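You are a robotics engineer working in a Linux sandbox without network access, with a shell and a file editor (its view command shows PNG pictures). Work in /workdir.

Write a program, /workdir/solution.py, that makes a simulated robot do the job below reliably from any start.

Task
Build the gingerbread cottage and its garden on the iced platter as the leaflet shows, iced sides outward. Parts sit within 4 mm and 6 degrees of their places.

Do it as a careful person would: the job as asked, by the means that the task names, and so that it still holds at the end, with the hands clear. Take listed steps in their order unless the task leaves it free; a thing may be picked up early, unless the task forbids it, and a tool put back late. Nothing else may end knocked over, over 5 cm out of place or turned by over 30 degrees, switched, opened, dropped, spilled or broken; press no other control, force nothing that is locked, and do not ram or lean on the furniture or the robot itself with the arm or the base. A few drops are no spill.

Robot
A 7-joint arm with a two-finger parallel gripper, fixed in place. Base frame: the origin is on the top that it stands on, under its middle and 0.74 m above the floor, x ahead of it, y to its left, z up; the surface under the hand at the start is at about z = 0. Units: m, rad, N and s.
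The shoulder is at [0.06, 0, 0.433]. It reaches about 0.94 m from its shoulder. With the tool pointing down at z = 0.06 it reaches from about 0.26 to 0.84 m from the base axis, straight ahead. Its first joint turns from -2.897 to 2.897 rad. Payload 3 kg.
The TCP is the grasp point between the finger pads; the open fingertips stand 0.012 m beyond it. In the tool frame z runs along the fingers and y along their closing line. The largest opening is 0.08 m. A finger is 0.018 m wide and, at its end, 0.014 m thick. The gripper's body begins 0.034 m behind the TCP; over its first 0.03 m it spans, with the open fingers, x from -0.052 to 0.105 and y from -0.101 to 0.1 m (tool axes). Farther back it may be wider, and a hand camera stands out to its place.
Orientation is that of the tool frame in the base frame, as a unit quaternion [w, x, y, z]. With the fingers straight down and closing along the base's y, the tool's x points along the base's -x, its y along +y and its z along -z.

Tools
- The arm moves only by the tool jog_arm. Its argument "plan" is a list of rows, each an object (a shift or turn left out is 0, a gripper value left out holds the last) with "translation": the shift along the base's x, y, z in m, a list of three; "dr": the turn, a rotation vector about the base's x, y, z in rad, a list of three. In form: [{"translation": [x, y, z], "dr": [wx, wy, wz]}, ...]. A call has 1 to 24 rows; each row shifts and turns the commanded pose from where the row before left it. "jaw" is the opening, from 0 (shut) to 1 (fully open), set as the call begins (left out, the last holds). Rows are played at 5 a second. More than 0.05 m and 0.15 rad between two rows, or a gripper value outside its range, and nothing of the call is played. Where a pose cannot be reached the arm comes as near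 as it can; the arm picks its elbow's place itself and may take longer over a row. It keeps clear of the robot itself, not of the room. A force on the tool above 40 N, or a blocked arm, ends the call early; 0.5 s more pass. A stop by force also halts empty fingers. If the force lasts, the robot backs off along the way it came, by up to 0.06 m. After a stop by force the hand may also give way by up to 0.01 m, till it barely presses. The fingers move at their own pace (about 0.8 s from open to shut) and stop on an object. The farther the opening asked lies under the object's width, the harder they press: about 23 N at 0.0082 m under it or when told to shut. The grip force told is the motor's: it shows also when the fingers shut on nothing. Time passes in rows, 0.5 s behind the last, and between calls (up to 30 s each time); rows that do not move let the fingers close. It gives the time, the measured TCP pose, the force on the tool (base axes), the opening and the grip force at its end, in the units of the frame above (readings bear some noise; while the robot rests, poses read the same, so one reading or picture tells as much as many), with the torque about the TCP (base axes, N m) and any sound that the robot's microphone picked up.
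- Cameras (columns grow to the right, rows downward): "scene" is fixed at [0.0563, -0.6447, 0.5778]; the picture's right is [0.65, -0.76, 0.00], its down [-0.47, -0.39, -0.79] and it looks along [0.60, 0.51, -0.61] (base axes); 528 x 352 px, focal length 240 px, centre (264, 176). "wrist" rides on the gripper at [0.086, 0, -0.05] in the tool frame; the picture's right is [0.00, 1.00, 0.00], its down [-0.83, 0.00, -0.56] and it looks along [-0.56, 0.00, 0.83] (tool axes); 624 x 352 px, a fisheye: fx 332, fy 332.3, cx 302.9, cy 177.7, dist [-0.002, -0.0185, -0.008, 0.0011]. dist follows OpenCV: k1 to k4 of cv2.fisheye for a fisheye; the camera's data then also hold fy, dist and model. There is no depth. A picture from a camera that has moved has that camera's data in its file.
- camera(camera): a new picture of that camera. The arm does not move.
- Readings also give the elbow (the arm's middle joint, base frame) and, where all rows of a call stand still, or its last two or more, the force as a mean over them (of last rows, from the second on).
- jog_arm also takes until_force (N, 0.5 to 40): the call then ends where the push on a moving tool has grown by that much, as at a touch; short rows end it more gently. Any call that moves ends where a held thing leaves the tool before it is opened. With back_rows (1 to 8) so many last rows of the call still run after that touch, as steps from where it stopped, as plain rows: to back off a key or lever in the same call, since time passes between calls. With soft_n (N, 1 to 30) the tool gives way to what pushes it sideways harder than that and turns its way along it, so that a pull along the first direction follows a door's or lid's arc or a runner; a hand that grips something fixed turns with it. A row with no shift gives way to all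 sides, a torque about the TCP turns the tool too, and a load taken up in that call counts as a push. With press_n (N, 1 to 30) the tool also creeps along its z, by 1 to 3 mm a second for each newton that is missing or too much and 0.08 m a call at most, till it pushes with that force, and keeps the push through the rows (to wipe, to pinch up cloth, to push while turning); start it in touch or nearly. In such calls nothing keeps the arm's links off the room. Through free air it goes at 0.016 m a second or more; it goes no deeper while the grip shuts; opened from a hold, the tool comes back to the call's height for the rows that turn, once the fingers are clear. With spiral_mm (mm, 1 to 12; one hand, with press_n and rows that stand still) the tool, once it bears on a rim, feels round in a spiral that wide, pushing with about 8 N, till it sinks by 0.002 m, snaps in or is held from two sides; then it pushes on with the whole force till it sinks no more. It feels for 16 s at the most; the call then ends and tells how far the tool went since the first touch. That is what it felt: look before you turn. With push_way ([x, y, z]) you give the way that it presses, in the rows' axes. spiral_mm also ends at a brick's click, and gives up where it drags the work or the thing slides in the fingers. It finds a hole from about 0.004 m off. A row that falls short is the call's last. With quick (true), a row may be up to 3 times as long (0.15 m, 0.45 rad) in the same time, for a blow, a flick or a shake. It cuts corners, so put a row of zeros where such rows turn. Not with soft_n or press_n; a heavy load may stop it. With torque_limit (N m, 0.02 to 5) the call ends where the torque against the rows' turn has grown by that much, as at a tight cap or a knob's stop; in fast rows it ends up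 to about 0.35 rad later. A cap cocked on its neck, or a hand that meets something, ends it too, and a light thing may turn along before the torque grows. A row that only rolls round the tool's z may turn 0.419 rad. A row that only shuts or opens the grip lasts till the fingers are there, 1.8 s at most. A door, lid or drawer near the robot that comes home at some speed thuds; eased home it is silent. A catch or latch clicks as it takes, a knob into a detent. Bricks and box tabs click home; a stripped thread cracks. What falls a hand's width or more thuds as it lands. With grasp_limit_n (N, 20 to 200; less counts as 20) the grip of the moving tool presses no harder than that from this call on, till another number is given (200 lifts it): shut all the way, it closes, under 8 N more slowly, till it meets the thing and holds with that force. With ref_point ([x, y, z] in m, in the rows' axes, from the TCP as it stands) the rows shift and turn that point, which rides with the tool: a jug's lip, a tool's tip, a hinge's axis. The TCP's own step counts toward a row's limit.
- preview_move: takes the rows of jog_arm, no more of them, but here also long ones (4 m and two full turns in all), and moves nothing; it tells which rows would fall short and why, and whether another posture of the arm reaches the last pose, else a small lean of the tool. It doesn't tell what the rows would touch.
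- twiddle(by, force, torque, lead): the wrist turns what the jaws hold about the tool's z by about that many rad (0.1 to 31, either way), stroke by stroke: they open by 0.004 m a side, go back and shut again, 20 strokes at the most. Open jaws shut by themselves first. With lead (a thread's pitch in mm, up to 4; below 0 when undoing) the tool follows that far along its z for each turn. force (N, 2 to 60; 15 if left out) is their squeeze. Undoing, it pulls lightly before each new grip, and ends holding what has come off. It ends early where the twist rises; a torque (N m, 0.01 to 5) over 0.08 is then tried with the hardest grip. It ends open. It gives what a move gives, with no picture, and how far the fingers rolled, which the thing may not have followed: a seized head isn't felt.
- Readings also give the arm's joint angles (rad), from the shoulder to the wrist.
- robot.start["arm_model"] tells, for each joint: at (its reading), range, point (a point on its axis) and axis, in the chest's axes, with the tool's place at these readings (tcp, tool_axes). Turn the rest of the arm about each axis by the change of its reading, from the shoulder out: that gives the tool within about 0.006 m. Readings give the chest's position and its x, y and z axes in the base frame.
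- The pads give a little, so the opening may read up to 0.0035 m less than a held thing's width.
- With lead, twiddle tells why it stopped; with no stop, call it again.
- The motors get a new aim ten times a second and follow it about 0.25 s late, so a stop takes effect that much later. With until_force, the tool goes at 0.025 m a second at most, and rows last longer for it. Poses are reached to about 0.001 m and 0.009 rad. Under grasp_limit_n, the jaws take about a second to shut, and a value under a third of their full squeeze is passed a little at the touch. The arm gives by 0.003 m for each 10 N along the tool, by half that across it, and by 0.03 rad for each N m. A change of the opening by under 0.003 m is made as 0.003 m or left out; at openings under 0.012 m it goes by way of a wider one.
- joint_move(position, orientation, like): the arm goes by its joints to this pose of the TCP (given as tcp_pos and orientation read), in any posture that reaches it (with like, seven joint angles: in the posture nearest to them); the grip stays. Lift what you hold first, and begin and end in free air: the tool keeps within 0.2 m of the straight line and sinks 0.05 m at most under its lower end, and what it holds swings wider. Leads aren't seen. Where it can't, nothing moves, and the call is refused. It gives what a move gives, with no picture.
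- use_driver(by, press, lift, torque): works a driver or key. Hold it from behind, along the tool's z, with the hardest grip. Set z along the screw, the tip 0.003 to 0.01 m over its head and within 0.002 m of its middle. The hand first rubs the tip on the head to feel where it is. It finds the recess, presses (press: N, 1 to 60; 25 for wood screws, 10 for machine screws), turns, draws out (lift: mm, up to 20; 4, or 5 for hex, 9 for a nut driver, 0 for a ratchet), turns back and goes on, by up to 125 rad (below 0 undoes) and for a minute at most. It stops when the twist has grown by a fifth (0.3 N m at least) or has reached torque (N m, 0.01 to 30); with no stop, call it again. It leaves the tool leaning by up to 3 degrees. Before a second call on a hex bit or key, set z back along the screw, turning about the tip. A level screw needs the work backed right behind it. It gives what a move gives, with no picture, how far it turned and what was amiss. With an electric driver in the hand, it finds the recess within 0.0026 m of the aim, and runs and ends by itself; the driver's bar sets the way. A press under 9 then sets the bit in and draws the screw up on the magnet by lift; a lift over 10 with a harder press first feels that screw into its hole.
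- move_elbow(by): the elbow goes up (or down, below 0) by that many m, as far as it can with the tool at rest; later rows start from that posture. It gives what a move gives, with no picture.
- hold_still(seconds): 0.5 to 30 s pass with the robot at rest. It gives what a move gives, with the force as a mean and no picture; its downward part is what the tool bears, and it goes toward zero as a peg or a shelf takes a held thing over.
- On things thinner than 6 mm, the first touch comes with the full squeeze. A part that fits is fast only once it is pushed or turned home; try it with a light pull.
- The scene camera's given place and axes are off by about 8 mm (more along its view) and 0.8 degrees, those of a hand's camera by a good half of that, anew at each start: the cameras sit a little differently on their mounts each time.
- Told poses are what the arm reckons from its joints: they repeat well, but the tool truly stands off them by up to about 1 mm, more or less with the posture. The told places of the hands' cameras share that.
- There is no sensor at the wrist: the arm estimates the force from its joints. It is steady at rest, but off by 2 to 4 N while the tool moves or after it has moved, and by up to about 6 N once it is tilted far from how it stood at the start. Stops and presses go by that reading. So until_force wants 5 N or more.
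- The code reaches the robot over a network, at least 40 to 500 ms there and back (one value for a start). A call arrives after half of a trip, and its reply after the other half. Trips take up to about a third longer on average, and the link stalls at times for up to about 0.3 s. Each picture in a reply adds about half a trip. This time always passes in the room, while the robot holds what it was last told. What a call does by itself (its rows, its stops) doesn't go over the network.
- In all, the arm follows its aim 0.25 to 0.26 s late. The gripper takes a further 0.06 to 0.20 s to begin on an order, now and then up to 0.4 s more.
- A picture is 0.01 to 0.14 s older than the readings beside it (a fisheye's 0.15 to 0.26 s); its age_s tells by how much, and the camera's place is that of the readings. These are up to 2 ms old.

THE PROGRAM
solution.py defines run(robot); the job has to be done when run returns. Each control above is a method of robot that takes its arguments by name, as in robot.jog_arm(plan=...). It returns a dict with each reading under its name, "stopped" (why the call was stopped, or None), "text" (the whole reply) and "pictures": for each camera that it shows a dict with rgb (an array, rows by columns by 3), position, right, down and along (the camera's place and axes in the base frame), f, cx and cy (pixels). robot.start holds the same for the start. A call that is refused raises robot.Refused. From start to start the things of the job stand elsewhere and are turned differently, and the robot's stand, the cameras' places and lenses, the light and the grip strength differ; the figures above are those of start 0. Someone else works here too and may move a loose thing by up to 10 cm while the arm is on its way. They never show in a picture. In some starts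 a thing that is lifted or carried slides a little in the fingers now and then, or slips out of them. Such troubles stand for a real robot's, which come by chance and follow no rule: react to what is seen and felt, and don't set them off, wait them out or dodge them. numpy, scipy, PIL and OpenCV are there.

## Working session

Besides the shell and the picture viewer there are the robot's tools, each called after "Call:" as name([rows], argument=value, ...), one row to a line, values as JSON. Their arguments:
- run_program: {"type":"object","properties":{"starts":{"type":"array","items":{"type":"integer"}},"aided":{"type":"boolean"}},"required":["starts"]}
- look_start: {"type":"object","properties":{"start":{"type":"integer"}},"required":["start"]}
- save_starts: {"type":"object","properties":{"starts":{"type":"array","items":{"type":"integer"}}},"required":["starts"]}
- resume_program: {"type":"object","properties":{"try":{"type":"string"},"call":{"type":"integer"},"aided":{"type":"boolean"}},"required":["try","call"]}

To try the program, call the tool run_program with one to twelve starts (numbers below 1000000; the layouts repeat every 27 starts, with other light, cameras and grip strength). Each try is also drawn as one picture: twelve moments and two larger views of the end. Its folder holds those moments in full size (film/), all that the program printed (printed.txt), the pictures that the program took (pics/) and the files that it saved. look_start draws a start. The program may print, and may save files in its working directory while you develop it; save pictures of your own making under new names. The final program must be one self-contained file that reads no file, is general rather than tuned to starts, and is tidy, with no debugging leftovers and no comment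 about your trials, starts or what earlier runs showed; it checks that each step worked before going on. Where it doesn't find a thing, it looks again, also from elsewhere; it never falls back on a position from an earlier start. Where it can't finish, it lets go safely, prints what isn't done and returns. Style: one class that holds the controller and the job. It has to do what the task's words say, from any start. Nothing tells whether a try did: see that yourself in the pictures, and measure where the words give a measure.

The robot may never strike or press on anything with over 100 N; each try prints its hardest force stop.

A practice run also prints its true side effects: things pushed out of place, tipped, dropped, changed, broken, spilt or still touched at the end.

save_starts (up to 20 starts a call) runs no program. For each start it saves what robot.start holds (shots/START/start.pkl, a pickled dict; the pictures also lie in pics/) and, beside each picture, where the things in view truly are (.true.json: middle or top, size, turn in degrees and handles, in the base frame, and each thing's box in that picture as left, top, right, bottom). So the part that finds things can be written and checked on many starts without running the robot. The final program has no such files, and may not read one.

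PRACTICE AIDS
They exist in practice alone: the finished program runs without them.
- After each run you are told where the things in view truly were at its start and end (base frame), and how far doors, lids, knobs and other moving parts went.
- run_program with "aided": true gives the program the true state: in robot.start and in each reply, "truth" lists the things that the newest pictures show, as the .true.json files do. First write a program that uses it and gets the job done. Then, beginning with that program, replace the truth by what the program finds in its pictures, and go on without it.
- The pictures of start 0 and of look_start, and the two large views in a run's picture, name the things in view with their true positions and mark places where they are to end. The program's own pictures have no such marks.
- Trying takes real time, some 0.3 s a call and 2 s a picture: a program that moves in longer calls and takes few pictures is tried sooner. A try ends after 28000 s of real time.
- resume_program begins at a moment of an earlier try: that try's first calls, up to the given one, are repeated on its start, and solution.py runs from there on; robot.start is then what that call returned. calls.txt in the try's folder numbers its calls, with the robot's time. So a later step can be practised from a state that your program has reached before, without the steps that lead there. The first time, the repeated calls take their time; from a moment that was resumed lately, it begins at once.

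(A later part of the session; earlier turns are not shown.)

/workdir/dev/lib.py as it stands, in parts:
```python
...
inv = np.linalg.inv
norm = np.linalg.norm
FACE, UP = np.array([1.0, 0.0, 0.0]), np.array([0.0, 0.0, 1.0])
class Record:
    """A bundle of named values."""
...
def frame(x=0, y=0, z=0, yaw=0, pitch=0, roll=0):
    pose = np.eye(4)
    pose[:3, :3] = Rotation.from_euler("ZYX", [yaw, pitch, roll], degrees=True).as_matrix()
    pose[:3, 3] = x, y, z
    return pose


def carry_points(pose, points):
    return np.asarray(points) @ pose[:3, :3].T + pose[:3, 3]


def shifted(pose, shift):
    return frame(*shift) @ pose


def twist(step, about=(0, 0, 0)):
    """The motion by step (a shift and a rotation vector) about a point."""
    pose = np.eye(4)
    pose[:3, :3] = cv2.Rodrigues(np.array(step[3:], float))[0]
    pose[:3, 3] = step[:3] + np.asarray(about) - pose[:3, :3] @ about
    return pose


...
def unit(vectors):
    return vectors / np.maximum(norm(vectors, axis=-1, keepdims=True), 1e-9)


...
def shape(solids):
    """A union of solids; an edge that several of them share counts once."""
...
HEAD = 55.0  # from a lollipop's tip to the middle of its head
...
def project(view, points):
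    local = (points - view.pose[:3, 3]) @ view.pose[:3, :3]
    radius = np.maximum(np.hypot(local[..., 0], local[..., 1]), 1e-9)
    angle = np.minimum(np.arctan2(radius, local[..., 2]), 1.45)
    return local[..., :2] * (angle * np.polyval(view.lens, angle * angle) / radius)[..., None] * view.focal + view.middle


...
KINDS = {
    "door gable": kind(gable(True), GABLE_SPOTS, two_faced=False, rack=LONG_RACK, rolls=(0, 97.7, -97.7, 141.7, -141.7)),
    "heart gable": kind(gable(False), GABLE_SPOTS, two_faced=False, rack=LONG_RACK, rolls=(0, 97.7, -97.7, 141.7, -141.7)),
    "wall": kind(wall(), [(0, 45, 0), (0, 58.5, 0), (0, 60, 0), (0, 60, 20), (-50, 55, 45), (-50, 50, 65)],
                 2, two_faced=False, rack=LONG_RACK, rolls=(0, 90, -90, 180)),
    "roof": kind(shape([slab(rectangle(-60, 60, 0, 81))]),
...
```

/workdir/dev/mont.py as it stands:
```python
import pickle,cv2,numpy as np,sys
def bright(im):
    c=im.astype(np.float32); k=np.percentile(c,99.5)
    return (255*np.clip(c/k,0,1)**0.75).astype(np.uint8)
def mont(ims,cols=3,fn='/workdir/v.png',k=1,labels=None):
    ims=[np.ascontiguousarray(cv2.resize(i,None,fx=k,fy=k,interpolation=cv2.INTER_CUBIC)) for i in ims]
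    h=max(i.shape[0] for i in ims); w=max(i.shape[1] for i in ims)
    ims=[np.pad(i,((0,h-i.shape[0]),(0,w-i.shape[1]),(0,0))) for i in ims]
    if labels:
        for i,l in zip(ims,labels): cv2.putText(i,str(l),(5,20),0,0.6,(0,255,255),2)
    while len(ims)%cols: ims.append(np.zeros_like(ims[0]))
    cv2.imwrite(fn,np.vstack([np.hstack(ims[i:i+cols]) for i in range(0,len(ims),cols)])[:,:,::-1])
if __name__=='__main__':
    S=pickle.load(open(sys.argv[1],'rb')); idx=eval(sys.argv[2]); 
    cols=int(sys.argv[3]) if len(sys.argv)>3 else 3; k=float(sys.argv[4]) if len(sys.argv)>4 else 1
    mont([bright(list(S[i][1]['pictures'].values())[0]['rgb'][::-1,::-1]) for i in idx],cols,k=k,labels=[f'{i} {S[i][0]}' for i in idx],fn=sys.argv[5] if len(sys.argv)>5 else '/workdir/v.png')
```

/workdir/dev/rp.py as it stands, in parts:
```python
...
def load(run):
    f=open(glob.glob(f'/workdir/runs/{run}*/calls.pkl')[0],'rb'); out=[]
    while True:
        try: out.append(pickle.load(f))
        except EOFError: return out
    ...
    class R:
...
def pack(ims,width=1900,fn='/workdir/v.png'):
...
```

```bash
cd /workdir; grep -l twiddle src*/*.py dev/*.py runs/*/calls.txt 2>/dev/null | head; cat dev/rp.py; ls runs | tail -30; cat runs/053_start311/log.txt | tail -20
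```

```text
src/x13.py
runs/023_start0/calls.txt
runs/045_start302/calls.txt
runs/045_start308/calls.txt
runs/045_start319/calls.txt
import sys,pickle,time,glob
exec(open('/workdir/dev/lib.py').read())
def six(M): return np.round(np.r_[M[:3, 3], np.degrees(Rotation.from_matrix(M[:3, :3]).as_rotvec())], 1)
from mont import mont,bright
np.set_printoptions(precision=2,suppress=True,linewidth=200)
def load(run):
    f=open(glob.glob(f'/workdir/runs/{run}*/calls.pkl')[0],'rb'); out=[]
    while True:
        try: out.append(pickle.load(f))
        except EOFError: return out
def things(tr): return tr if isinstance(tr,list) else tr['things']
def rebuild(C,upto=None):
    """builder with calibration from the first calls; returns builder and {call index: view}"""
    class R:
        start=C[0][2]; Refused=Exception
    if 'wrist' not in R.start['pictures']:
        i=[c[0] for c in C].index('camera'); R.start=dict(C[i-1][2],pictures=C[i][2]['pictures'],arm_model=R.start['arm_model'])
    b=CottageBuilder(R); cams=[i for i,c in enumerate(C) if c[0]=='camera']; st={'k':0}
    def prev(i):
        while C[i][0]=='camera' or isinstance(C[i][2],str): i-=1
        return C[i][2]
    def cam(camera):
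        return C[st['i']][2]
    R.camera=staticmethod(cam); look0=b.look
    def at(i):
        st['i']=i; b.note(prev(i)); return look0()
    def look():
        st['k']+=1; return at(cams[st['k']-1])
    b.look=look; b.travel=lambda *a,**k:None; b.follow=lambda *a,**k:True; b.set_jaws=lambda *a:None
    b.find_platter(); b.cal=b.calibrate(); b.at=at; b.cams=cams; b.st=st
    return b
def overlay(v,bodies,scen=[],k=3,crop=None,reach=3,pad=12):
    im=cv2.resize(bright(v.rgb),None,fx=k,fy=k,interpolation=cv2.INTER_CUBIC); allp=[]
    for b in bodies:
        s=match_outline(v,b,scen+bodies+[hand_in(v)],reach); allp.append(s.all)
        for p in s.all: cv2.circle(im,tuple(np.round((p+.5)*k-.5).astype(int)),1,(0,0,255),-1)
        for p,o in zip(project(v,s.points),s.offset): cv2.circle(im,tuple(np.round((p+.5)*k-.5).astype(int)),1,(0,255,255) if abs(o)<0.7 else (255,0,255) if o>0 else (255,255,0),-1)
    if crop is None:
        a=np.concatenate(allp); crop=np.r_[np.maximum(a.min(0)-pad,0),a.max(0)+pad].astype(int) if len(a) else (0,0,50,50)
    return im[crop[1]*k:crop[3]*k,crop[0]*k:crop[2]*k][::-1,::-1]
def pack(ims,width=1900,fn='/workdir/v.png'):
    rows=[[]]
    for i in ims:
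        if sum(j.shape[1]+4 for j in rows[-1])+i.shape[1]>width and rows[-1]: rows.append([])
        rows[-1].append(i)
    out=[]
    for r in rows:
        h=max(i.shape[0] for i in r); o=np.hstack([np.pad(i,((0,h-i.shape[0]+4),(0,4),(0,0))) for i in r])[:,:width]; out.append(np.pad(o,((0,0),(0,width-o.shape[1]),(0,0))))
    cv2.imwrite(fn,np.vstack(out)[:,:,::-1])
def pics(C,idx,cols=3,k=1): mont([bright(C[i][2]['pictures']['wrist']['rgb'][::-1,::-1]) for i in idx],cols,k=k,labels=idx)
def tool_of(r):
    M=frame(*np.array(r['tcp_pos'])*1000); M[:3,:3]=Rotation.from_quat(np.roll(r['orientation'],-1)).as_matrix(); return M
def track(C,name,a,b):
    last=None
    for i in range(a,min(b,len(C))):
        n,k,r=C[i]
        if isinstance(r,str) or 'tcp_pos' not in r: continue
        T=tool_of(r); c=[t for t in things(r['truth']) if name in t['name']]
        if not c: continue
        t=min(c,key=lambda t:norm(np.array(t['centre'])*1000-T[:3,3])); p=np.array(t['centre'])*1000
        print(i,r['t'],np.round(T[:3,3],1),'op',round(r['opening']*1000,1),'in tool',np.round(carry_points(inv(T),p),1),t['yaw'],t['tilt'],'F',r['wrist_force'],'S' if r['stopped'] else '')
LAYS={0:(520,235,0),1:(420,335,0),2:(520,185,0),4:(498.5,-95.5,-45),9:(470,285,0),22:(470,235,0)}
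for a,bs in{0:(10,14,17,18,24,25),1:(7,),2:(3,8,11,13,15,16,19,20,21,26),4:(5,6,12),22:(23,)}.items():
    for b in bs: LAYS[b]=LAYS[a]
def WOF(run): x,y,a=LAYS[int(run.split('start')[1])%27]; return frame(x,y,0,a)
RACK=[('door gable',-5,-285),('heart gable',-85,-285),('wall',0,250),('wall',80,250),('roof',80,-285),('roof',160,-285),('candy stick',165,0),('forked tree',-85,210),('arched tree',-85,315),('fence',160,210),('fence',160,315),('yellow lollipop',0,360),('pink lollipop',80,360)]
def nominal(b,n):
    W=b.platter.pose
    b.parts=[Record(name=m,shape=KINDS[m].shape,pose=W@frame(x,y,21 if 'stick' in m else 12),found=True,place=None,gripped=0,views=[],missed=[]) for m,x,y in RACK]
    b.racks=[Record(shape=KINDS[p.name].rack,pose=p.pose.copy(),name=p.name) for p in b.parts if KINDS[p.name].rack]
    for p,tg in zip(b.parts[:n],LEAFLET): p.pose=W@tg.pose; p.place=tg
    for p,(m,x,y) in zip(b.parts,RACK): p.home=W@frame(x,y,21 if 'stick' in m else 12)
042_start312
042_start319
042_start321
043_start300
043_start302
043_start308
043_start311
043_start319
043_start321
044_start302
044_start304
044_start308
044_start319
045_start302
045_start308
045_start319
046_start302
046_start308
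047_start308
047_start319
048_start308
048_start319
049_start302
049_start319
050_start302
050_start319
051_start302
052_start302
053_start311
053_start319
[21 40] cal 5 [-7.5  2.3  0.8 -0.1 -0.5 -0.1] [519.2 234.5  -0.1  -0.   -0.   -0. ] [82. 89. 74.] [-0.  -0.6  0.1]
[21 40] plan yellow lollipop grip [ 0.  0. 57.] [ 0.  0. -1.] [1. 0. 0.] goal [60. 75. 24.  0.  0.  0.] 0.2
[29 54]  meas yellow lollipop [  0.1 360.2  12.    0.    0.   -0.2] d [ 0.1  0.2  0.   0.   0.  -0.2] 73 0.7 arm [-0.2 -0.2 -0. ] true [  1. 360.  46.] y90.0 t0
[41 88]  release [60.3 75.1 24.2 -0.2 -0.2 -0.3] arm [-0.3  0.   0. ] 368 0.79 true [61. 75. 58.] y90.0 t0
[50 102]  meas yellow lollipop [56.7 76.1 24.   6.2 18.1  2.2] d [-3.7  1.  -0.2  6.4 18.3  2.6] 54 0.48 arm [-0.3  0.  -0.1] true [68. 73. 57.] y89.0 t16
[58 122]  meas yellow lollipop [ 62.6  74.2  24.   -5.1 -16.1   0.5] d [  5.5  -2.    2.  -11.7 -34.   -1.6] 48 0.48 arm [-0.2 -0.2  0.2] true [53. 77. 57.] y79.0 t17
[58 122] TRIAL 0.1 1.5 0 (3, array([-0.,  2., 32.]), array([ 0.6, -0.3,  0.1])) (17, array([0.5, 0.3, 6. ])) | from [13.8 -4.5] -1 2 to [-12.7   3.9] -11 
[67 152]  meas yellow lollipop [ 62.6  74.2  24.   -5.1 -16.1   0.5] d [0. 0. 0. 0. 0. 0.] 35 0.27 arm [-0.2  0.1  0.1] true [59. 81. 57.] y71.0 t13
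[67 152] TROUBLE Stuck('the yellow lollipop is not where it was')
```

```bash
cd /workdir; cat src/x13.py; for r in runs/045_*; do echo $r; cut -c1-260 $r/log.txt | tail -14; done; cat runs/053_start319/log.txt | cut -c1-200| tail; for r in runs/047_* runs/048_* runs/049_* runs/050_*; do echo $r; grep TRIAL $r/log.txt | cut -c1-220 | head -30; done
```

```text
def run(robot):
    np.set_printoptions(suppress=True, linewidth=200); P = Proxy(robot); b = Dev(P)
    b.find_platter(); b.calibrate(); nominal(b); rng=np.random.default_rng(int(abs(b.mount[0,3])*1e4))
    part=b.parts[12]; tool=part.pose@grip((0,0,57),-UP,(0,1,0),26).pose
    if not b.reachable(tool): tool=tool@frame(yaw=180)
    b.set_jaws(44); b.travel(tool@frame(z=-45)); b.follow([tool],5,until_force=10); out=[]
    for n in range(4):
        b.follow([],jaw=0,grasp_limit_n=20); out.append(f"{b.opening:.1f}/{b.squeeze:.0f}"); b.follow([],jaw=44/80)
    P.log('RIM',*out); b.follow([tool@frame(z=-45)],8)
    part=b.parts[11]; here=place(part.name,part.pose,0); hold=next(h for h in KINDS[part.name].grips if b.can_hold(part,h,here)); tool=part.pose@hold.pose
    b.set_jaws(20); b.travel(tool@frame(z=-45)); b.follow([tool],5,until_force=10)
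    for by,lead in ((-.1,-1),(.1,-1),(-.5,-1)):
        try:
            r=P.twiddle(by=by,force=5,lead=lead); b.note(r)
            P.log('TW',by,lead,r['text'][:420].replace('\n',' '),'|',b.opening,b.squeeze,six(inv(tool)@b.tool),b.true(part))
            b.follow([]); P.log(b.opening,b.squeeze)
        except P.Refused: pass
        if b.squeeze>2: break
    if b.squeeze>2:
        b.follow([shifted(b.tool,25*UP)],3); P.log('UP',b.opening,b.squeeze,b.true(part)); b.follow([tool],3)
    b.follow([],jaw=20/80); b.follow([tool@frame(z=-45)],8)
runs/045_start302
[21 39] cal 5 [-2.5 -0.1 -6.8  0.4 -0.2  0.2] [498.1 -95.2  -0.1  -0.   -0.  -45.1] [81. 85. 65.] [-0.5  0.3 -0.6]
[34 70] RIM 19.1/16 17.8/18 17.8/17 17.6/19
[41 97] TW -0.1 -1 t: 97.4 tcp_pos: [0.754, 0.1584, 0.0696] orientation: [-0.002, 0.996, -0.089, -0.002] wrist_force: [0.7, 2.1, -0.2] mean force: [0.71, 2.11, -0.18] wrist_torque: [-0.22, 0.04, -0.05] opening: 0.0122 gripper_force: 0.2 joint angles: [-0.211, 
[42 99] 12.200000000000001 0.2
[43 104] TW 0.1 -1 t: 103.5 tcp_pos: [0.7541, 0.1583, 0.0696] orientation: [-0.002, 0.99, -0.139, -0.001] wrist_force: [0.3, 0.6, -0.3] mean force: [0.45, 0.56, -0.24] wrist_torque: [0.01, 0.19, -0.06] opening: 0.0108 gripper_force: 0.1 joint angles: [-0.202, 
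[44 105] 10.8 0.1
[45 110] TW -0.5 -1 t: 109.9 tcp_pos: [0.7543, 0.1588, 0.0697] orientation: [-0.002, 0.994, 0.11, 0.0] wrist_force: [-0.4, 2.2, -1.0] mean force: [-0.23, 2.26, -1.13] wrist_torque: [-0.22, 0.01, -0.05] opening: 0.0106 gripper_force: 0.1 joint angles: [-0.222, 
[46 111] 10.6 0.1
runs/045_start308
[21 33] cal 5 [ -2.6  -1.6 -10.5   0.   -0.    0.2] [519.5 184.8  -0.1  -0.   -0.    0.3] [ 90. 102.  84.] [-0.7 -0.3 -0.2]
[34 62] RIM 22.6/16 22.2/17 22.2/18 22.2/17
[41 92] TW -0.1 -1 t: 91.6 tcp_pos: [0.5191, 0.5451, 0.07] orientation: [0.002, 0.954, 0.3, 0.0] wrist_force: [0.2, -1.4, -0.1] mean force: [0.22, -1.36, -0.14] wrist_torque: [0.03, 0.08, -0.01] opening: 0.0131 gripper_force: 0.2 joint angles: [0.319, 1.264, 0
[42 93] 13.100000000000001 0.0
[43 98] TW 0.1 -1 t: 97.7 tcp_pos: [0.5191, 0.545, 0.0699] orientation: [0.002, 0.968, 0.252, 0.0] wrist_force: [-0.4, -0.2, 1.5] mean force: [-0.42, -0.2, 1.48] wrist_torque: [0.1, 0.03, 0.03] opening: 0.0131 gripper_force: 0.0 joint angles: [0.326, 1.258, 0.
[44 99] 13.100000000000001 0.1
[45 104] TW -0.5 -1 t: 104.1 tcp_pos: [0.52, 0.5448, 0.0695] orientation: [0.001, 0.876, 0.483, 0.002] wrist_force: [-0.5, -1.3, 1.8] mean force: [-0.51, -1.3, 1.47] wrist_torque: [0.05, -0.03, 0.08] opening: 0.0122 gripper_force: 0.1 joint angles: [0.332, 1.2
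[46 105] 12.200000000000001 0.0
runs/045_start319
[21 34] cal 5 [ 2.6  1.9  3.3 -0.2 -0.2 -0. ] [470.  235.6  -0.   -0.   -0.    0.1] [63. 74. 62.] [-0.1  0.8  0.1]
[34 62] RIM 21.0/18 20.2/17 19.9/18 19.9/18
[41 80] STOP twiddle the force on the tool passed its limit at 40 N (the readings are from after the stop); the commanded pose is now the measured one [-2.0, 0.5, 0.7] []
[41 80] TW -0.1 -1 t: 79.5 tcp_pos: [0.4692, 0.5952, 0.0684] orientation: [-0.001, 0.705, 0.709, -0.001] wrist_force: [-2.0, 0.5, 0.7] mean force: [-1.78, -0.31, 3.57] wrist_torque: [0.06, -0.2, 0.03] opening: 0.0056 gripper_force: 18.9 joint angles: [0.452, 1
[42 81] 5.6 18.8
[43 83] UP 5.6 19.5 true [ -0. 359.  72.] y90.0 t0
[21 34] cal 5 [ 2.6  1.8  3.3 -0.2 -0.2 -0. ] [470.  235.6  -0.1  -0.   -0.    0.1] [63. 73. 61.] [-0.1  0.8 -0.7]
[21 34] plan yellow lollipop grip [ 0.  0. 57.] [ 0.  0. -1.] [1. 0. 0.] goal [60. 75. 24.  0.  0. -0.] 0.2
[27 43]  meas yellow lollipop [  0.5 360.2  12.    0.    0.    0.1] d [ 0.5  0.2 -0.   0.   0.   0.1] 101 0.86 arm [-0. -0.  0.] true [  1. 359.  46.] y90.0 t0
[34 63] STOP jog_arm stopped in row 18: the held thing left the tool; the commanded pose is now the measured one [0.0, 0.8, 0.6] []
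runs/047_start308
[74 127] TRIAL 0.8 1.0 0.3 [10, 10, 10, 10] [-0.1 -0.  -0.3] [-0.2 -0.1] 3 0 | from [ 0.5 -7.7] -1 to [-0.3 -8.5] -1 
[86 147] TRIAL 0.8 1.0 0.3 [10, 10, 10, 10] [ 0.2  0.1 -0.2] [ 0.  -0.1] 2 1 | from [-0.3 -8.5] -1 to [ 1.9 -8.2] -3 
[99 167] TRIAL 0.0 1.0 0.3 [10, 3, 12, 12] [-0.4 -0.6  0.1] [-0.5 -0.5] 3 1 | from [ 1.9 -8.2] -3 to [-9.2 -4.6] -4 
[112 188] TRIAL 0.0 1.0 0.3 [12, 3, 12, 12] [-0.5 -0.5  0.2] [-0.4 -0. ] 3 2 | from [-9.2 -4.6] -4 to [-9.5 -2.7] -5 
[125 208] TRIAL 0.8 1.0 1.0 [12, 12, 12, 12] [ 0.1 -0.4 -0. ] [-0.  -0.3] 2 0 | from [-9.5 -2.7] -5 to [-8.8 -5. ] -7 
[138 229] TRIAL 1.6 1.0 0.3 [12, 2, 0, 0] [ 0.9 -0.1 -0.1] [ 0.5 -0. ] 3 2 | from [-8.8 -5. ] -7 to [1.  0.3] -8 OK
[167 276] TRIAL 0.8 1.8 1.0 [13, 1, 0, 0] [-0.2 -0.8 -0. ] [-0.5 -0.2] 4 0 | from [9.2 5.3] -7 to [-1.1 -0.7] -8 OK
[196 329] TRIAL 0.8 1.8 0.3 [11, 1, 3, 13] [-0.5 -0.3 -0.1] [-0.8 -0.6] 4 3 | from [-0.7  8.6] -11 to [11.  -0.1] -9 
[211 363] TRIAL 1.6 1.8 0.3 [14, 2, 13, 13] [-0.4  0.3 -0.8] [-0.6 -0.8] 5 3 | from [11.  -0.1] -9 to [ 9.2 -5.5] -11 
[224 383] TRIAL 1.6 1.8 1.0 [13, 2, 1, 1] [ 0.2 -0.  -0.3] [-0.3 -0.4] 2 2 | from [ 9.2 -5.5] -11 to [-0.2  0.5] -13 OK
[254 431] TRIAL 1.6 1.0 1.0 [12, 2, 1, 0] [0.1 0.  0.1] [-0.5 -0.4] 0 0 | from [9.4 5. ] -5 to [-0.9 -0.5] -6 OK
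[286 478] TRIAL 0.8 1.0 0.3 [10, 8, 13, 13] [ 0.2 -0.2 -0.2] [ 0.1 -0. ] -1 0 | from [1.7 8.4] -8 to [ 9.5 -4.7] -9 
[301 501] TRIAL 1.6 1.0 1.0 [13, 0, 13, 13] [-0.5 -0.4  0.2] [-0.1 -0. ] 1 0 | from [ 9.5 -4.7] -9 to [10.  -4.3] -13 
[314 520] TRIAL 0.0 1.0 1.0 [13, 3, 13, 13] [ 0.2 -0.4  0.1] [0.2 0.6] 2 1 | from [10.  -4.3] -13 to [ 9.8 -4.6] -13 
[327 541] TRIAL 0.0 1.0 0.3 [13, 2, 14, 14] [-0.2 -0.1 -0.3] [ 0.7 -0.3] 0 0 | from [ 9.8 -4.6] -13 to [11.  -0.8] -9 
[340 561] TRIAL 0.8 1.0 1.0 [13, 13, 13, 13] [-0.4  0.  -0.1] [-0.4  0. ] 1 0 | from [11.  -0.8] -9 to [11.  -0.5] -8 
[353 581] TRIAL 1.6 1.0 1.0 [14, 6, 14, 14] [-0.3 -0.1  0.2] [ 0.1 -0.6] 1 0 | from [11.  -0.5] -8 to [11.  -0.7] -9 
[366 601] TRIAL 1.6 1.0 1.0 [13, 1, 2, 2] [-0.3  0.5 -0. ] [-0.5  0.3] 2 1 | from [11.  -0.7] -9 to [-2.5  0.7] -11 OK
runs/047_start319
[64 119] TRIAL 0.8 1.0 1.0 [14, 1, 2, 2] [ 0.  -0.2  0.4] [ 0.  -0.2] 1 0 | from [-10.7   4.5] 1 to [ 2.2 -2.4] 1 OK
[92 168] TRIAL 1.6 1.8 0.3 [10, 2, 15, 15] [-0.4 -0.1  0.4] [0.3 0.3] 2 4 | from [ 0.9 -7.5] 2 to [12.4 -1.2] 2 
[105 188] TRIAL 1.6 1.0 1.0 [16, 4, 16, 16] [-0.2  0.1  0.4] [-0.2 -0.1] 0 1 | from [12.4 -1.2] 2 to [12.2  2.6] 9 
[118 209] TRIAL 1.6 1.8 1.0 [16, 3, 16, 16] [-0.3 -0.7 -0.3] [-0.3 -0.4] 5 4 | from [12.2  2.6] 9 to [12.4  1.5] 5 
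[131 228] TRIAL 0.8 1.0 1.0 [16, 4, 16, 16] [ 0.  -0.3 -0.3] [ 0.  -0.4] 3 3 | from [12.4  1.5] 5 to [12.3  0.8] 4 
[144 248] TRIAL 0.0 1.8 1.0 [16, 4, 15, 15] [-0.4  0.  -0.1] [-0.4 -0.2] 5 3 | from [12.3  0.8] 4 to [12.   2.5] 4 
[157 270] TRIAL 0.8 1.8 0.3 [16, 3, 15, 15] [-0.6 -0.3 -0.7] [-0.3 -0.5] 4 4 | from [12.   2.5] 4 to [10.9 -2.5] 5 
[170 289] TRIAL 0.8 1.0 1.0 [14, 3, 15, 15] [ 0.7 -0.1  0.1] [0.1 0.2] 0 0 | from [10.9 -2.5] 5 to [10.7 -3.1] 4 
[183 310] TRIAL 1.6 1.0 0.3 [14, 0, 16, 16] [-0.2  0.1  0.2] [-0.2 -0.1] 2 0 | from [10.7 -3.1] 4 to [13.4  1.3] 4 
[196 331] TRIAL 0.0 1.0 0.3 [16, 4, 16, 16] [0.4 0.5 0.4] [0.3 0.5] 3 -1 | from [13.4  1.3] 4 to [12.6  1.4] 4 
[209 352] TRIAL 0.8 1.8 1.0 [16, 3, 15, 15] [-0.5 -0.1 -0.5] [-0.1  0.6] 5 2 | from [12.6  1.4] 4 to [10.8  5.4] 6 
[222 372] TRIAL 0.8 1.8 1.0 [16, 3, 15, 15] [-0.6  0.1 -0.8] [-0.3 -0.4] 5 4 | from [10.8  5.4] 6 to [11.2  4.4] 5 
[235 393] TRIAL 0.8 1.0 0.3 [15, 3, 16, 16] [-0.4  0.3 -0.2] [-0.3  0.1] 2 2 | from [11.2  4.4] 5 to [12.4  1.5] 4 
[248 413] TRIAL 0.8 1.0 1.0 [16, 6, 16, 16] [-0.6 -0.1 -0.3] [-0.1 -0.3] 2 1 | from [12.4  1.5] 4 to [12.2  1.9] 4 
[260 434] TRIAL 1.6 1.8 0.3 [15, 4, 15, 15] [ 0.1 -0.  -0.1] [-0.3 -0. ] 4 2 | from [12.2  1.9] 4 to [10.8 -2.9] 4 
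[272 454] TRIAL 0.8 1.8 1.0 [15, 6, 16, 16] [0.3 0.1 0.1] [-0.4 -0.3] 6 2 | from [10.8 -2.9] 4 to [12.3  1.6] 5 
[284 474] TRIAL 0.8 1.8 1.0 [15, 3, 15, 15] [-0.1  0.1  0.1] [-0.2 -0.5] 2 3 | from [12.3  1.6] 5 to [11.1 -2.3] 3 
[297 494] TRIAL 0.0 1.0 0.3 [15, 3, 15, 15] [-0.1 -0.7  0.3] [-0.1 -0.7] 2 2 | from [11.1 -2.3] 3 to [11.7  3.4] 4 
[310 515] TRIAL 1.6 1.8 1.0 [16, 4, 16, 16] [-0.6  0.5 -0.4] [ 0.1 -0.4] 6 4 | from [11.7  3.4] 4 to [12.4  0.9] 4 
[323 535] TRIAL 0.0 1.8 1.0 [16, 3, 12, 16] [-0.3  1.1 -0.5] [ 0.4 -0.8] 5 1 | from [12.4  0.9] 4 to [12.3  1.4] 4 
[336 555] TRIAL 0.0 1.8 1.0 [16, 4, 15, 15] [-0.2  0.3  0.2] [-0.6  0.3] 5 2 | from [12.3  1.4] 4 to [11.6  3.6] 4 
[349 576] TRIAL 0.8 1.0 1.0 [15, 4, 15, 16] [ 0.  -0.1  0.2] [ 0.3 -1. ] 2 2 | from [11.6  3.6] 4 to [12.4  1.2] 4 
[362 596] TRIAL 0.0 1.8 1.0 [17, 4, 15, 15] [-0.2 -0.8 -0.2] [-0.9  0.4] 5 3 | from [12.4  1.2] 4 to [11.9 -0. ] 4 
runs/048_start308
[61 119] TRIAL 5.5 2.0 0.4 [11, (6, array([ 3., -2., 32.]), 0), 10, 12] [-0.2 -1.1  0.2] | from [-6.9  5.8] 0 0 to [ 8.9 -5.2] -1 
[73 147] TRIAL 5.5 1.2 0.4 [12, (3, array([-1.,  1., 33.]), -1), 12, 12] [-0.4 -0.1  0.6] | from [ 8.9 -5.2] -1 2 to [-9.1  4.9] -2 
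[85 177] TRIAL 5.5 2.0 1.0 [12, (5, array([ 4., -1., 32.]), -1), 9, 12] [0.  0.3 0.7] | from [-9.1  4.9] -2 -1 to [ 9.4 -4.9] -3 
[97 205] TRIAL 5.5 2.0 1.0 [13, (4, array([-2.,  1., 32.]), -2), 13, 13] [ 0.  -1.1 -0.7] | from [ 9.4 -4.9] -3 0 to [-10.8   1.1] -4 
[107 222] TRIAL 4.0 2.0 1.0 [13, (4, array([ 4.,  0., 32.]), -3), 11, 13] [0.8 0.3 1. ] | from [-10.8   1.1] -4 -3 to [10.5  1.1] -4 
[117 240] TRIAL 4.0 1.2 0.4 [13, (0, array([-0.,  0., 34.]), -3), 13, 13] [-0.5  0.2  0.4] | from [10.5  1.1] -4 -3 to [10.6  0.8] -3 
[127 257] TRIAL 2.5 2.0 0.4 [14, (2, array([ 1.,  0., 31.]), -2), 2, 13] [ 0.3  0.4 -0.1] | from [10.6  0.8] -3 -2 to [ 9. -4.] -5 
[137 275] TRIAL 5.5 1.2 0.4 [13, (4, array([-2.,  1., 32.]), -4), 12, 12] [-0.2 -0.5  0.1] | from [ 9. -4.] -5 -2 to [-9.1 -3.5] -4 
[147 292] TRIAL 5.5 2.0 1.0 [12, (4, array([ 4.,  1., 32.]), -4), 4, 12] [0.5 0.1 0.2] | from [-9.1 -3.5] -4 -6 to [9.9 3.5] -4 
[157 309] TRIAL 5.5 2.0 1.0 [13, (5, array([-2., -1., 31.]), -3), 13, 13] [ 0.2 -0.1 -0.6] | from [9.9 3.5] -4 -4 to [-11.    0.4] -4 
[167 327] TRIAL 5.5 1.2 0.4 [13, (4, array([ 4.,  0., 33.]), -4), 4, 4] [ 0.2 -0.6  0.5] | from [-11.    0.4] -4 -4 to [ 4.9 -0.6] -4 OK
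[189 374] TRIAL 4.0 2.0 1.0 [13, (2, array([ 3.,  0., 32.]), -7), 2, 13] [-0.7  0.1  0.1] | from [-11.2   0.6] -7 -8 to [10.4 -2.4] -8 
[201 401] TRIAL 2.5 2.0 1.0 [14, (1, array([-0.,  1., 31.]), -8), 2, 13] [ 0.6  0.3 -0.7] | from [10.4 -2.4] -8 -7 to [-10.    3.6] -10 
[213 431] TRIAL 5.5 1.2 1.0 [13, (3, array([ 1., -1., 33.]), -4), 13, 13] [-0.3 -0.1  0.3] | from [-10.    3.6] -10 -9 to [-10.4   1.8] -5 
[229 480] TRIAL 5.5 1.2 0.4 [13, (3, array([ 2., -1., 33.]), -1), 13, 13] [-0.1 -0.4  0. ] | from [-10.4   1.8] -5 -7 to [-10.1  -1.6] 2 
[241 505] TRIAL 4.0 1.2 0.4 [13, (6, array([-1.,  1., 33.]), 3), 13, 13] [ 0.4 -0.4  0.7] | from [-10.1  -1.6] 2 1 to [-10.1  -1.1] 3 
[251 522] TRIAL 4.0 2.0 1.0 [13, (3, array([ 3.,  0., 32.]), 3), 13, 13] [0.1 0.1 0.4] | from [-10.1  -1.1] 3 0 to [10.5  2.1] 4 
[261 541] TRIAL 4.0 2.0 0.4 [13, (3, array([-1.,  0., 32.]), 3), 3, 13] [-0.  -0.1 -0.1] | from [10.5  2.1] 4 5 to [-10.8  -0.8] 4 
[271 558] TRIAL 4.0 1.2 0.4 [13, (2, array([ 3.,  1., 33.]), 4), 13, 13] [-0.3 -0.1  0.4] | from [-10.8  -0.8] 4 3 to [10.3  2.5] 5 
[281 576] TRIAL 5.5 1.2 0.4 [13, (2, array([ 1., -1., 33.]), 1), 12, 12] [-0.4  0.4  0.3] | from [10.3  2.5] 5 5 to [ 8.8 -4.1] 1 
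[291 594] TRIAL 5.5 2.0 0.4 [13, (4, array([-1.,  1., 31.]), 0), 4, 13] [ 0.2 -0.  -0.8] | from [ 8.8 -4.1] 1 3 to [-11.    0.2] 0 
[301 612] TRIAL 5.5 2.0 1.0 [13, (5, array([ 4.,  0., 32.]), 0), 6, 13] [-0.4  0.7  0.3] | from [-11.    0.2] 0 0 to [11.   0.1] -1 
[311 630] TRIAL 2.5 2.0 0.4 [14, (3, array([-1.,  0., 32.]), 0), 12, 12] [-1.   0.1 -0.6] | from [11.   0.1] -1 0 to [-9.5  3.7] -1 
[323 658] TRIAL 2.5 2.0 1.0 [12, (2, array([ 3., -1., 32.]), -1), 10, 10] [ 0.3 -0.3  0.3] | from [-9.5  3.7] -1 0 to [ 4.3 -6.9] -1 
[335 687] TRIAL 4.0 1.2 0.4 [10, (1, array([ 1.,  1., 33.]), -1), 13, 13] [0.6 0.2 0.8] | from [ 4.3 -6.9] -1 0 to [-10.9   0.4] -1 
[345 704] TRIAL 4.0 2.0 1.0 [13, (2, array([ 3.,  0., 32.]), -1), 4, 13] [-0.8 -0.1  0.2] | from [-10.9   0.4] -1 -2 to [10.7 -1.2] -2 
[355 721] TRIAL 4.0 1.2 1.0 [13, (1, array([-0.,  0., 32.]), -2), 3, 10] [ 0.1  0.  -0.8] | from [10.7 -1.2] -2 0 to [-1.8  8.4] -2 
[368 750] TRIAL 2.5 1.2 1.0 [10, (2, array([ 2., -1., 33.]), -1), 12, 12] [0.  0.3 0.7] | from [-1.8  8.4] -2 -2 to [ 9.8 -3.6] -2 
runs/048_start319
[63 112] TRIAL 5.5 2.0 1.0 [15, (4, array([-3., -2., 32.]), 0), 14, 15] [-0.4  0.2 -0.7] | from [11.4  5.1] -1 -2 to [-12.7   0.1] 2 
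[75 141] TRIAL 4.0 1.2 1.0 [15, (16, array([-7., -1., 33.]), 4), 16, 16] [-0.1 -0.3 -0.1] | from [-12.7   0.1] 2 3 to [-12.6   0.8] 4 
[89 179] TRIAL 2.5 1.2 0.4 [15, (16, array([-7., -1., 33.]), 5), 16, 16] [ 1.2  0.6 -0.5] | from [-12.6   0.8] 4 0 to [-13.3  -0.7] 5 
[101 206] TRIAL 2.5 2.0 0.4 [15, (2, array([ 2., -1., 33.]), 4), 16, 16] [ 0.2 -0.3  0.3] | from [-13.3  -0.7] 5 3 to [12.8  0.7] 4 
[111 223] TRIAL 2.5 1.2 0.4 [16, (3, array([ 1., -1., 33.]), -1), 16, 16] [-0.6  0.1  0.3] | from [12.8  0.7] 4 5 to [12.5  0.7] -2 
[121 240] TRIAL 4.0 1.2 1.0 [16, (2, array([-1., -2., 33.]), -6), 0, 0] [ 0.6 -0.2  0. ] | from [12.5  0.7] -2 3 to [-1.2  1. ] -6 OK
[141 272] TRIAL 4.0 2.0 0.4 [15, (1, array([ 1., -1., 33.]), -3), 0, 1] [-0.  -0.1  0.3] | from [-12.3  -1.1] -4 -2 to [ 0.4 -0.2] -3 OK
[163 318] TRIAL 4.0 2.0 1.0 [15, (3, array([ 3., -1., 33.]), -5), 15, 15] [ 0.8 -0.3  0.5] | from [-12.1   3.2] -5 -6 to [12.5 -1.7] -5 
[175 344] TRIAL 4.0 1.2 0.4 [15, (16, array([ 7., -1., 33.]), -6), 16, 16] [-0.6 -0.8 -0.5] | from [12.5 -1.7] -5 -2 to [12.5  0.5] -6 
[185 362] TRIAL 2.5 2.0 0.4 [16, (2, array([-1., -2., 32.]), -3), 15, 15] [-1.  -1.  -0.1] | from [12.5  0.5] -6 -2 to [12.1  1.6] -4 
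[195 379] TRIAL 5.5 2.0 1.0 [16, (4, array([-3., -2., 32.]), -4), 16, 16] [ 0.2  0.7 -0.2] | from [12.1  1.6] -4 -1 to [-12.8   0.4] -4 
[207 409] TRIAL 5.5 2.0 1.0 [15, (5, array([ 3., -1., 33.]), -3), 15, 15] [ 0.1 -0.6  0.3] | from [-12.8   0.4] -4 -5 to [11.5 -4.2] -11 
[219 436] TRIAL 2.5 2.0 0.4 [15, (9, array([ 4., -2., 33.]), -7), 15, 15] [ 0.2 -0.3  0.1] | from [11.5 -4.2] -11 -8 to [12.1  1.3] -7 
[229 453] TRIAL 2.5 1.2 0.4 [15, (15, array([ 7., -2., 33.]), -5), 15, 15] [-0.4  0.4 -0.5] | from [12.1  1.3] -7 -5 to [12.1 -1.4] -5 
[239 469] TRIAL 4.0 1.2 1.0 [15, (15, array([ 7., -2., 33.]), -5), 15, 15] [-0.6  0.3 -0.5] | from [12.1 -1.4] -5 -2 to [11.9 -0.9] -5 
[249 487] TRIAL 2.5 2.0 0.4 [16, (1, array([-1., -1., 32.]), -6), 11, 11] [-0.2 -0.4  0. ] | from [11.9 -0.9] -5 -1 to [ 4.6 -5.8] -7 
[259 503] TRIAL 5.5 1.2 0.4 [11, (15, array([ 7., -3., 33.]), -12), 15, 15] [ 0.1  0.5 -0.3] | from [ 4.6 -5.8] -7 -2 to [12.4 -3.1] -12 
[269 521] TRIAL 4.0 1.2 0.4 [16, (16, array([ 7., -3., 33.]), -14), 16, 16] [-0.1 -0.1 -0.6] | from [12.4 -3.1] -12 -13 to [12.7 -3.7] -14 
[286 565] TRIAL 4.0 1.2 1.0 [16, (16, array([ 7., -1., 33.]), -6), 16, 16] [-0.6  0.6 -1.2] | from [12.7 -3.7] -14 -19 to [12.4 -1.1] -6 
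[296 582] TRIAL 4.0 2.0 1.0 [16, (2, array([-1.,  0., 32.]), 6), 2, 15] [-0.1 -0.1 -0.9] | from [12.4 -1.1] -6 -11 to [11.4  3.2] 6 
[306 599] TRIAL 2.5 1.2 0.4 [15, (15, array([ 7., -1., 33.]), 7), 15, 15] [-0.3 -0.2 -0.6] | from [11.4  3.2] 6 2 to [12.3  1.6] 7 
[316 617] TRIAL 2.5 2.0 1.0 [16, (2, array([ 0., -2., 33.]), -2), 15, 15] [-0.4  0.8  0.8] | from [12.3  1.6] 7 10 to [13.  -2.8] -6 
[326 634] TRIAL 2.5 1.2 0.4 [15, (5, array([ 1.,  0., 33.]), -6), 15, 15] [-0.1 -0.1  0.4] | from [13.  -2.8] -6 -1 to [11.3 -2.6] -5 
[336 650] TRIAL 2.5 1.2 1.0 [15, (5, array([ 2., -1., 33.]), -7), 15, 15] [-0.4  0.6  0.3] | from [11.3 -2.6] -5 -1 to [12.7 -1.5] -6 
[346 666] TRIAL 2.5 2.0 1.0 [16, (2, array([-2., -1., 32.]), -7), 3, 16] [-0.1 -0.9 -0.6] | from [12.7 -1.5] -6 -2 to [-12.4   0.7] -6 
[358 696] TRIAL 2.5 1.2 1.0 [16, (16, array([-7., -1., 33.]), -4), 16, 16] [-0.6 -0.1 -0.1] | from [-12.4   0.7] -6 -8 to [-12.6   1.3] -4 
[372 733] TRIAL 2.5 1.2 0.4 [16, (16, array([-7., -1., 33.]), -4), 16, 16] [-0.5  0.7  0.2] | from [-12.6   1.3] -4 -8 to [-12.7   0.4] -4 
[386 772] TRIAL 4.0 1.2 0.4 [15, (5, array([-2., -1., 33.]), -3), 15, 15] [-0.2 -0.3  0.2] | from [-12.7   0.4] -4 -2 to [-13.5   2.1] -4 
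[400 810] TRIAL 4.0 2.0 1.0 [15, (6, array([ 3., -3., 32.]), -5), 16, 16] [ 0.2 -0.3 -0. ] | from [-13.5   2.1] -4 1 to [12.5 -0.8] -8 
runs/049_start302
runs/049_start319
runs/050_start302
runs/050_start319
```

```bash
cd /workdir/dev; cat > t86.py <<'E'
from rp import *
D=pickle.load(open('lolli.pkl','rb'))
ims=[]
for k in (3,20,30,45,60,80,95,105,112,113):
    run,pair,G,t,vs=D[k]
    print(k,run,pair,t['yaw'],t['tilt'],np.round(carry_points(inv(G),np.array(t['centre'])*1000),1),t.get('size'))
    for v in vs:
        v=Record(**v); c=project(v,carry_points(G,[0,0,45])).astype(int)
        a=np.pad(bright(v.rgb),((80,80),(80,80),(0,0)))[c[1]+80-60:c[1]+80+60,c[0]+80-60:c[0]+80+60]
        l=np.pad(np.float32(v.like),80)[c[1]+80-60:c[1]+80+60,c[0]+80-60:c[0]+80+60]
        ims.append(cv2.resize(np.hstack([a,np.uint8(np.dstack([l]*3)*255)]),None,fx=1.9,fy=1.9,interpolation=cv2.INTER_CUBIC))
pack(ims)
print(D[0][3])
E
OMP_NUM_THREADS=1 python3 t86.py
```

```text
3 047_start308 [84, 86] 87.0 10 [ 1.9 -4.1 34.1] [0.026, 0.008, 0.068]
20 047_start308 [325, 327] 81.0 14 [ 6.9 -0.1 33.1] [0.026, 0.008, 0.068]
30 047_start319 [116, 118] 95.0 16 [ 7.2 -0.8 33.1] [0.026, 0.008, 0.068]
45 047_start319 [308, 310] 94.0 16 [ 7.2 -0.8 33.1] [0.026, 0.008, 0.068]
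60 048_start308 [155, 157] 86.0 13 [-5.3  0.  33.1] [0.026, 0.008, 0.068]
80 048_start319 [59, 63] 92.0 15 [-6.9 -0.7 33.1] [0.026, 0.008, 0.068]
95 048_start319 [227, 229] 85.0 15 [ 7.1 -1.7 33.1] [0.026, 0.008, 0.068]
105 048_start319 [334, 336] 84.0 15 [ 7.1 -1.7 33.1] [0.026, 0.008, 0.068]
112 053_start311 [56, 58] 79.0 17 [-7.2  2.5 33.1] [0.026, 0.008, 0.068]
113 053_start311 [65, 67] 71.0 13 [-1.2  6.5 33.1] [0.026, 0.008, 0.068]
{'name': 'yellow flower lollipop', 'centre': [0.58, 0.26, 0.058], 'size': [0.026, 0.008, 0.068], 'yaw': 90.0, 'tilt': 0, 'foot_top_z': [0.024, 0.092]}
```

View /workdir/v.png

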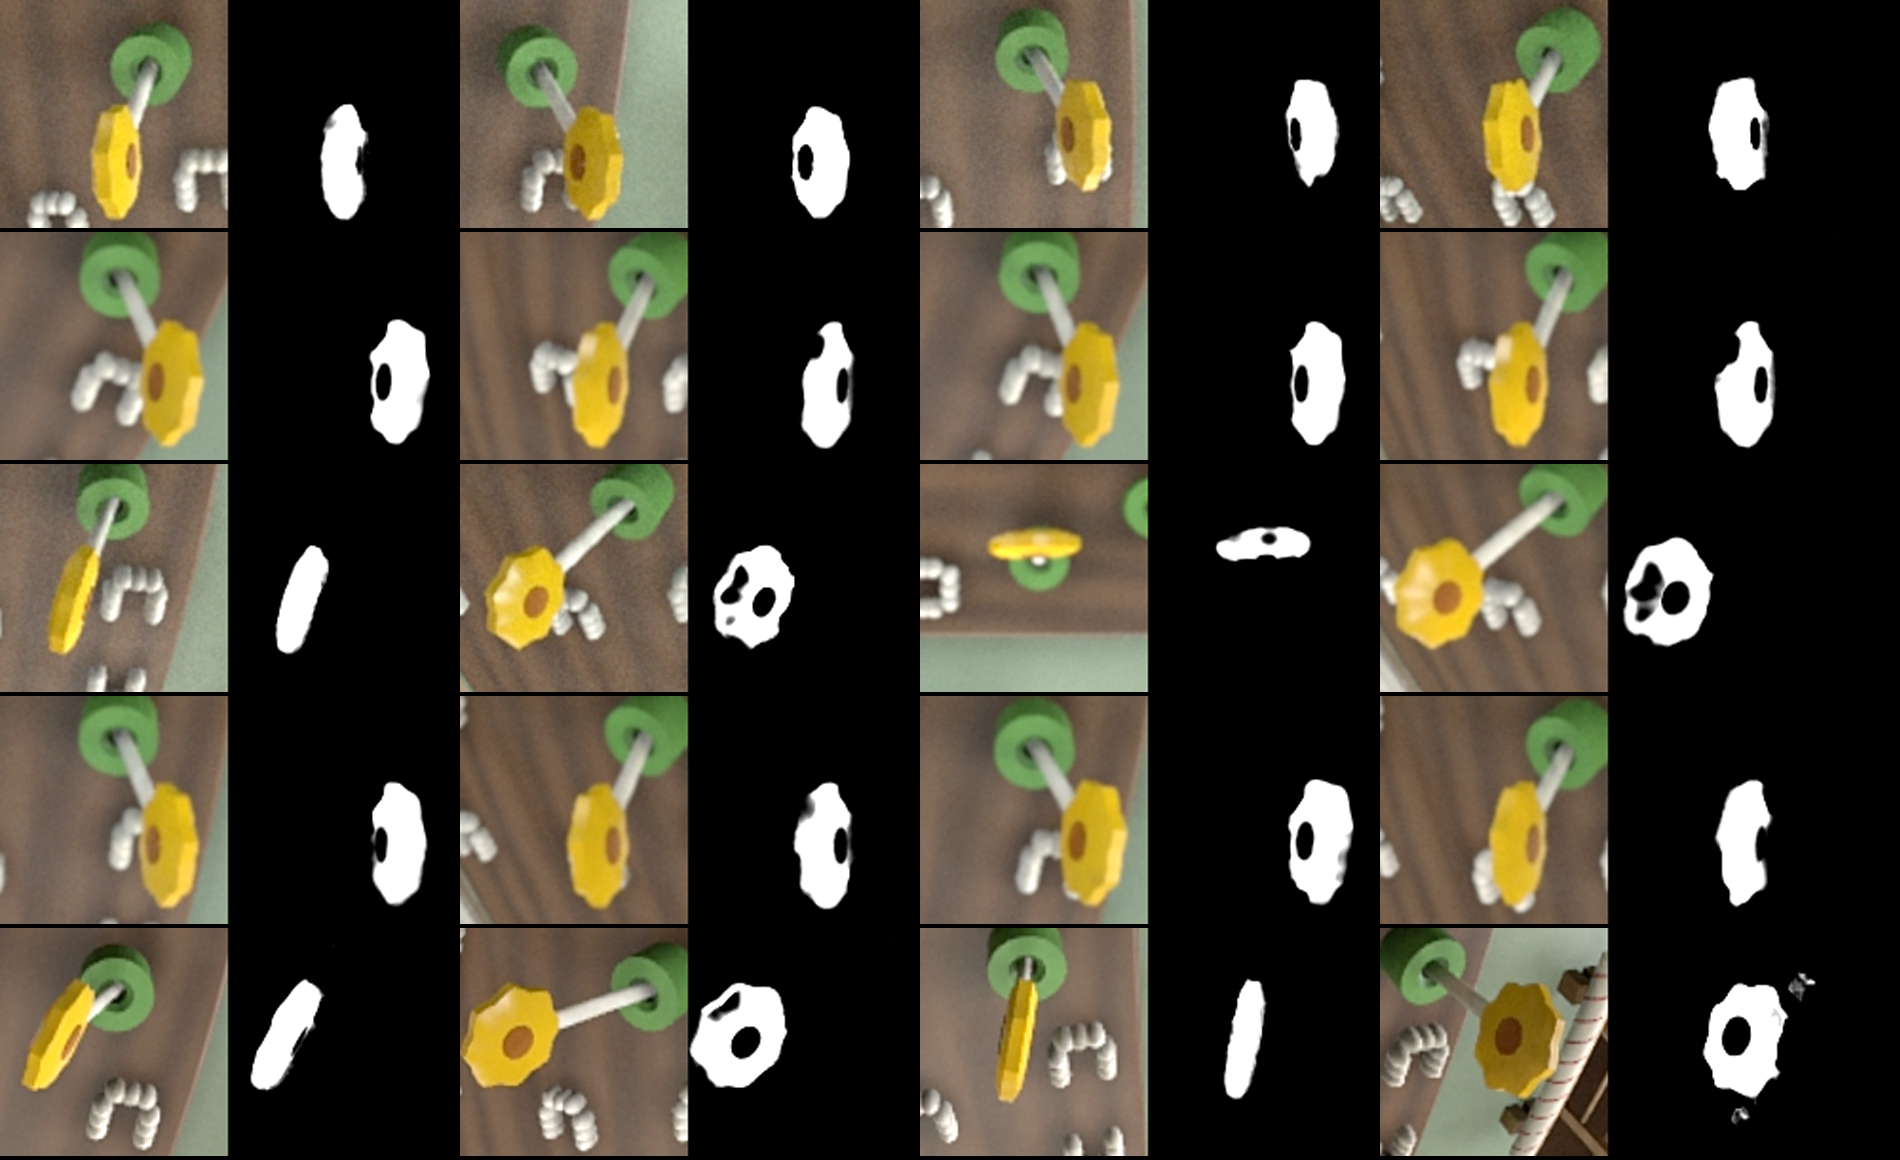

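```bash
cd /workdir/dev; cat > t87.py <<'E'
from rp import *
D=pickle.load(open('lolli.pkl','rb'))
A=np.radians(np.arange(0,360,7.5)); COMP=np.array([np.cos(A),np.sin(A)])
head=KINDS['yellow lollipop'].shape.solids[0].corners
def lean(G,x):
    axis=unit(np.r_[x[:2],HEAD-9]); R=twist(np.r_[0,0,0,np.cross(UP,axis)/max(1e-9,np.sinc(np.arccos(axis[2])/np.pi))],9*UP)
    return G@R@frame(yaw=x[2],z=0)
def support(v,G):
    k=3
    like=cv2.resize(np.float32(v.like),None,fx=k,fy=k,interpolation=cv2.INTER_LINEAR)
    lab,n=ndimage.label(like>.5); c=project(v,carry_points(G,HEAD*UP))
    px=(np.argwhere(lab>0)[:,::-1]+.5)/k-.5; ids=lab[lab>0]; near=norm(px-c,axis=1)<45
    big=np.bincount(ids[near]).argmax()
    return (px[ids==big]@COMP).max(0)
def solve(G,views,x0):
    S=[support(v,G) for v in views]
    def mis(x):
        P=carry_points(shifted(lean(G,x),UP*x[5]),head*(x[3],1,1))
        return np.concatenate([(project(v,P)@COMP).max(0)+x[4]-s for v,s in zip(views,S)]+[[(x[3]-.8)/.1,x[4]/.3,x[5]/.3]])
    return min((least_squares(mis,[0,0,y,.8,0,0],loss='soft_l1',f_scale=.4) for y in x0),key=lambda r:r.cost)
E={}
for k,(run,pair,G,t,vs) in enumerate(D):
    vs=[Record(**v) for v in vs]; W0=np.degrees(np.arctan2(G[1,0],G[0,0]))
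    r=solve(G,vs,(-15,0,15)); P=lean(G,r.x); ty=(t['yaw']-W0)%180-90
    my=np.degrees(np.arctan2(P[1,1],P[0,1]))-W0-90
    tilt=np.degrees(np.arccos(P[2,2])); c=carry_points(inv(G)@P,34*UP)-carry_points(inv(G),np.array(t['centre'])*1000)
    s=[solve(G,[v],(-15,0,15)) for v in vs]
    def yy(x): P=lean(G,x); return np.degrees(np.arctan2(P[1,1],P[0,1]))-W0-90
    E.setdefault(run,[]).append((my-ty,r.x[2]-ty,tilt-t['tilt'],c[0],c[1],r.x[3],r.x[4],r.x[5],r.cost,yy(s[0].x)-ty,yy(s[1].x)-ty))
    if abs(my-ty)>2.5: print(k,run,round(ty),round(my,1),t['tilt'],round(tilt,1),r.x,round(r.cost,1))
for run,e in E.items(): e=np.array(e); print(run,len(e),'\n',e.mean(0),'\n',e.std(0))
E
time OMP_NUM_THREADS=1 python3 t87.py
```

```text
11 047_start308 -9 -6.5 13 13.9 [11.43 -0.37 -6.6   0.8   0.18  0.04] 20.7
24 047_start308 -13 -10.6 11 11.0 [  3.88  -8.07 -10.05   0.7    0.61   0.14] 12.1
28 047_start319 2 5.1 15 15.4 [12.62 -1.57  5.56  0.63  0.83 -0.55] 16.0
54 048_start308 -4 -1.1 13 13.5 [-10.96   1.17  -0.91   0.62   1.23   0.24] 16.9
64 048_start308 -10 -7.1 13 13.5 [-10.4    3.6   -6.79   0.63   1.33  -0.11] 12.1
66 048_start308 2 4.8 13 12.9 [-10.28  -2.21   4.62   0.7    0.9   -0.49] 27.7
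70 048_start308 5 1.7 13 13.2 [10.43  2.79  1.39  0.69 -0.15  0.05] 19.4
79 048_start319 -1 1.7 14 14.9 [11.4   4.58  1.05  0.52  1.25 -0.35] 18.3
98 048_start319 -12 -9.1 15 15.7 [12.29 -3.98 -8.71  0.59  1.18 -0.05] 21.5
047_start308 25 
 [ 1.07  1.01  0.67 -0.7  -0.1   0.67  0.89  0.12 16.97  0.2  -0.17] 
 [0.77 0.82 0.42 0.37 0.36 0.08 0.35 0.25 5.03 0.92 0.9 ]
047_start319 25 
 [ 0.53  0.66  0.32 -0.25  0.94  0.42  1.95 -0.1  20.34  0.02 -0.85] 
 [0.82 0.92 0.29 0.21 0.26 0.09 0.48 0.21 3.61 0.73 1.58]
048_start308 29 
 [ 0.58  0.68  0.61 -0.75 -0.06  0.69  0.61 -0.02 18.28 -0.   -0.7 ] 
 [1.51 1.64 0.39 0.29 0.31 0.09 0.69 0.42 4.58 1.57 1.53]
048_start319 32 
 [ 0.3   0.31  0.49 -0.23  0.9   0.53  1.32 -0.13 20.67  0.06 -0.72] 
 [1.22 1.24 0.45 0.31 0.25 0.13 0.69 0.29 4.7  1.17 2.59]
053_start311 3 
 [ 0.54  1.03  0.56 -0.63 -0.88  0.53  0.9  -0.14 13.66  0.14  0.91] 
 [0.53 0.24 0.29 0.29 0.33 0.08 0.52 0.2  1.97 0.52 0.63]
real	0m26.666s
user	0m25.195s
sys	0m1.976s
```

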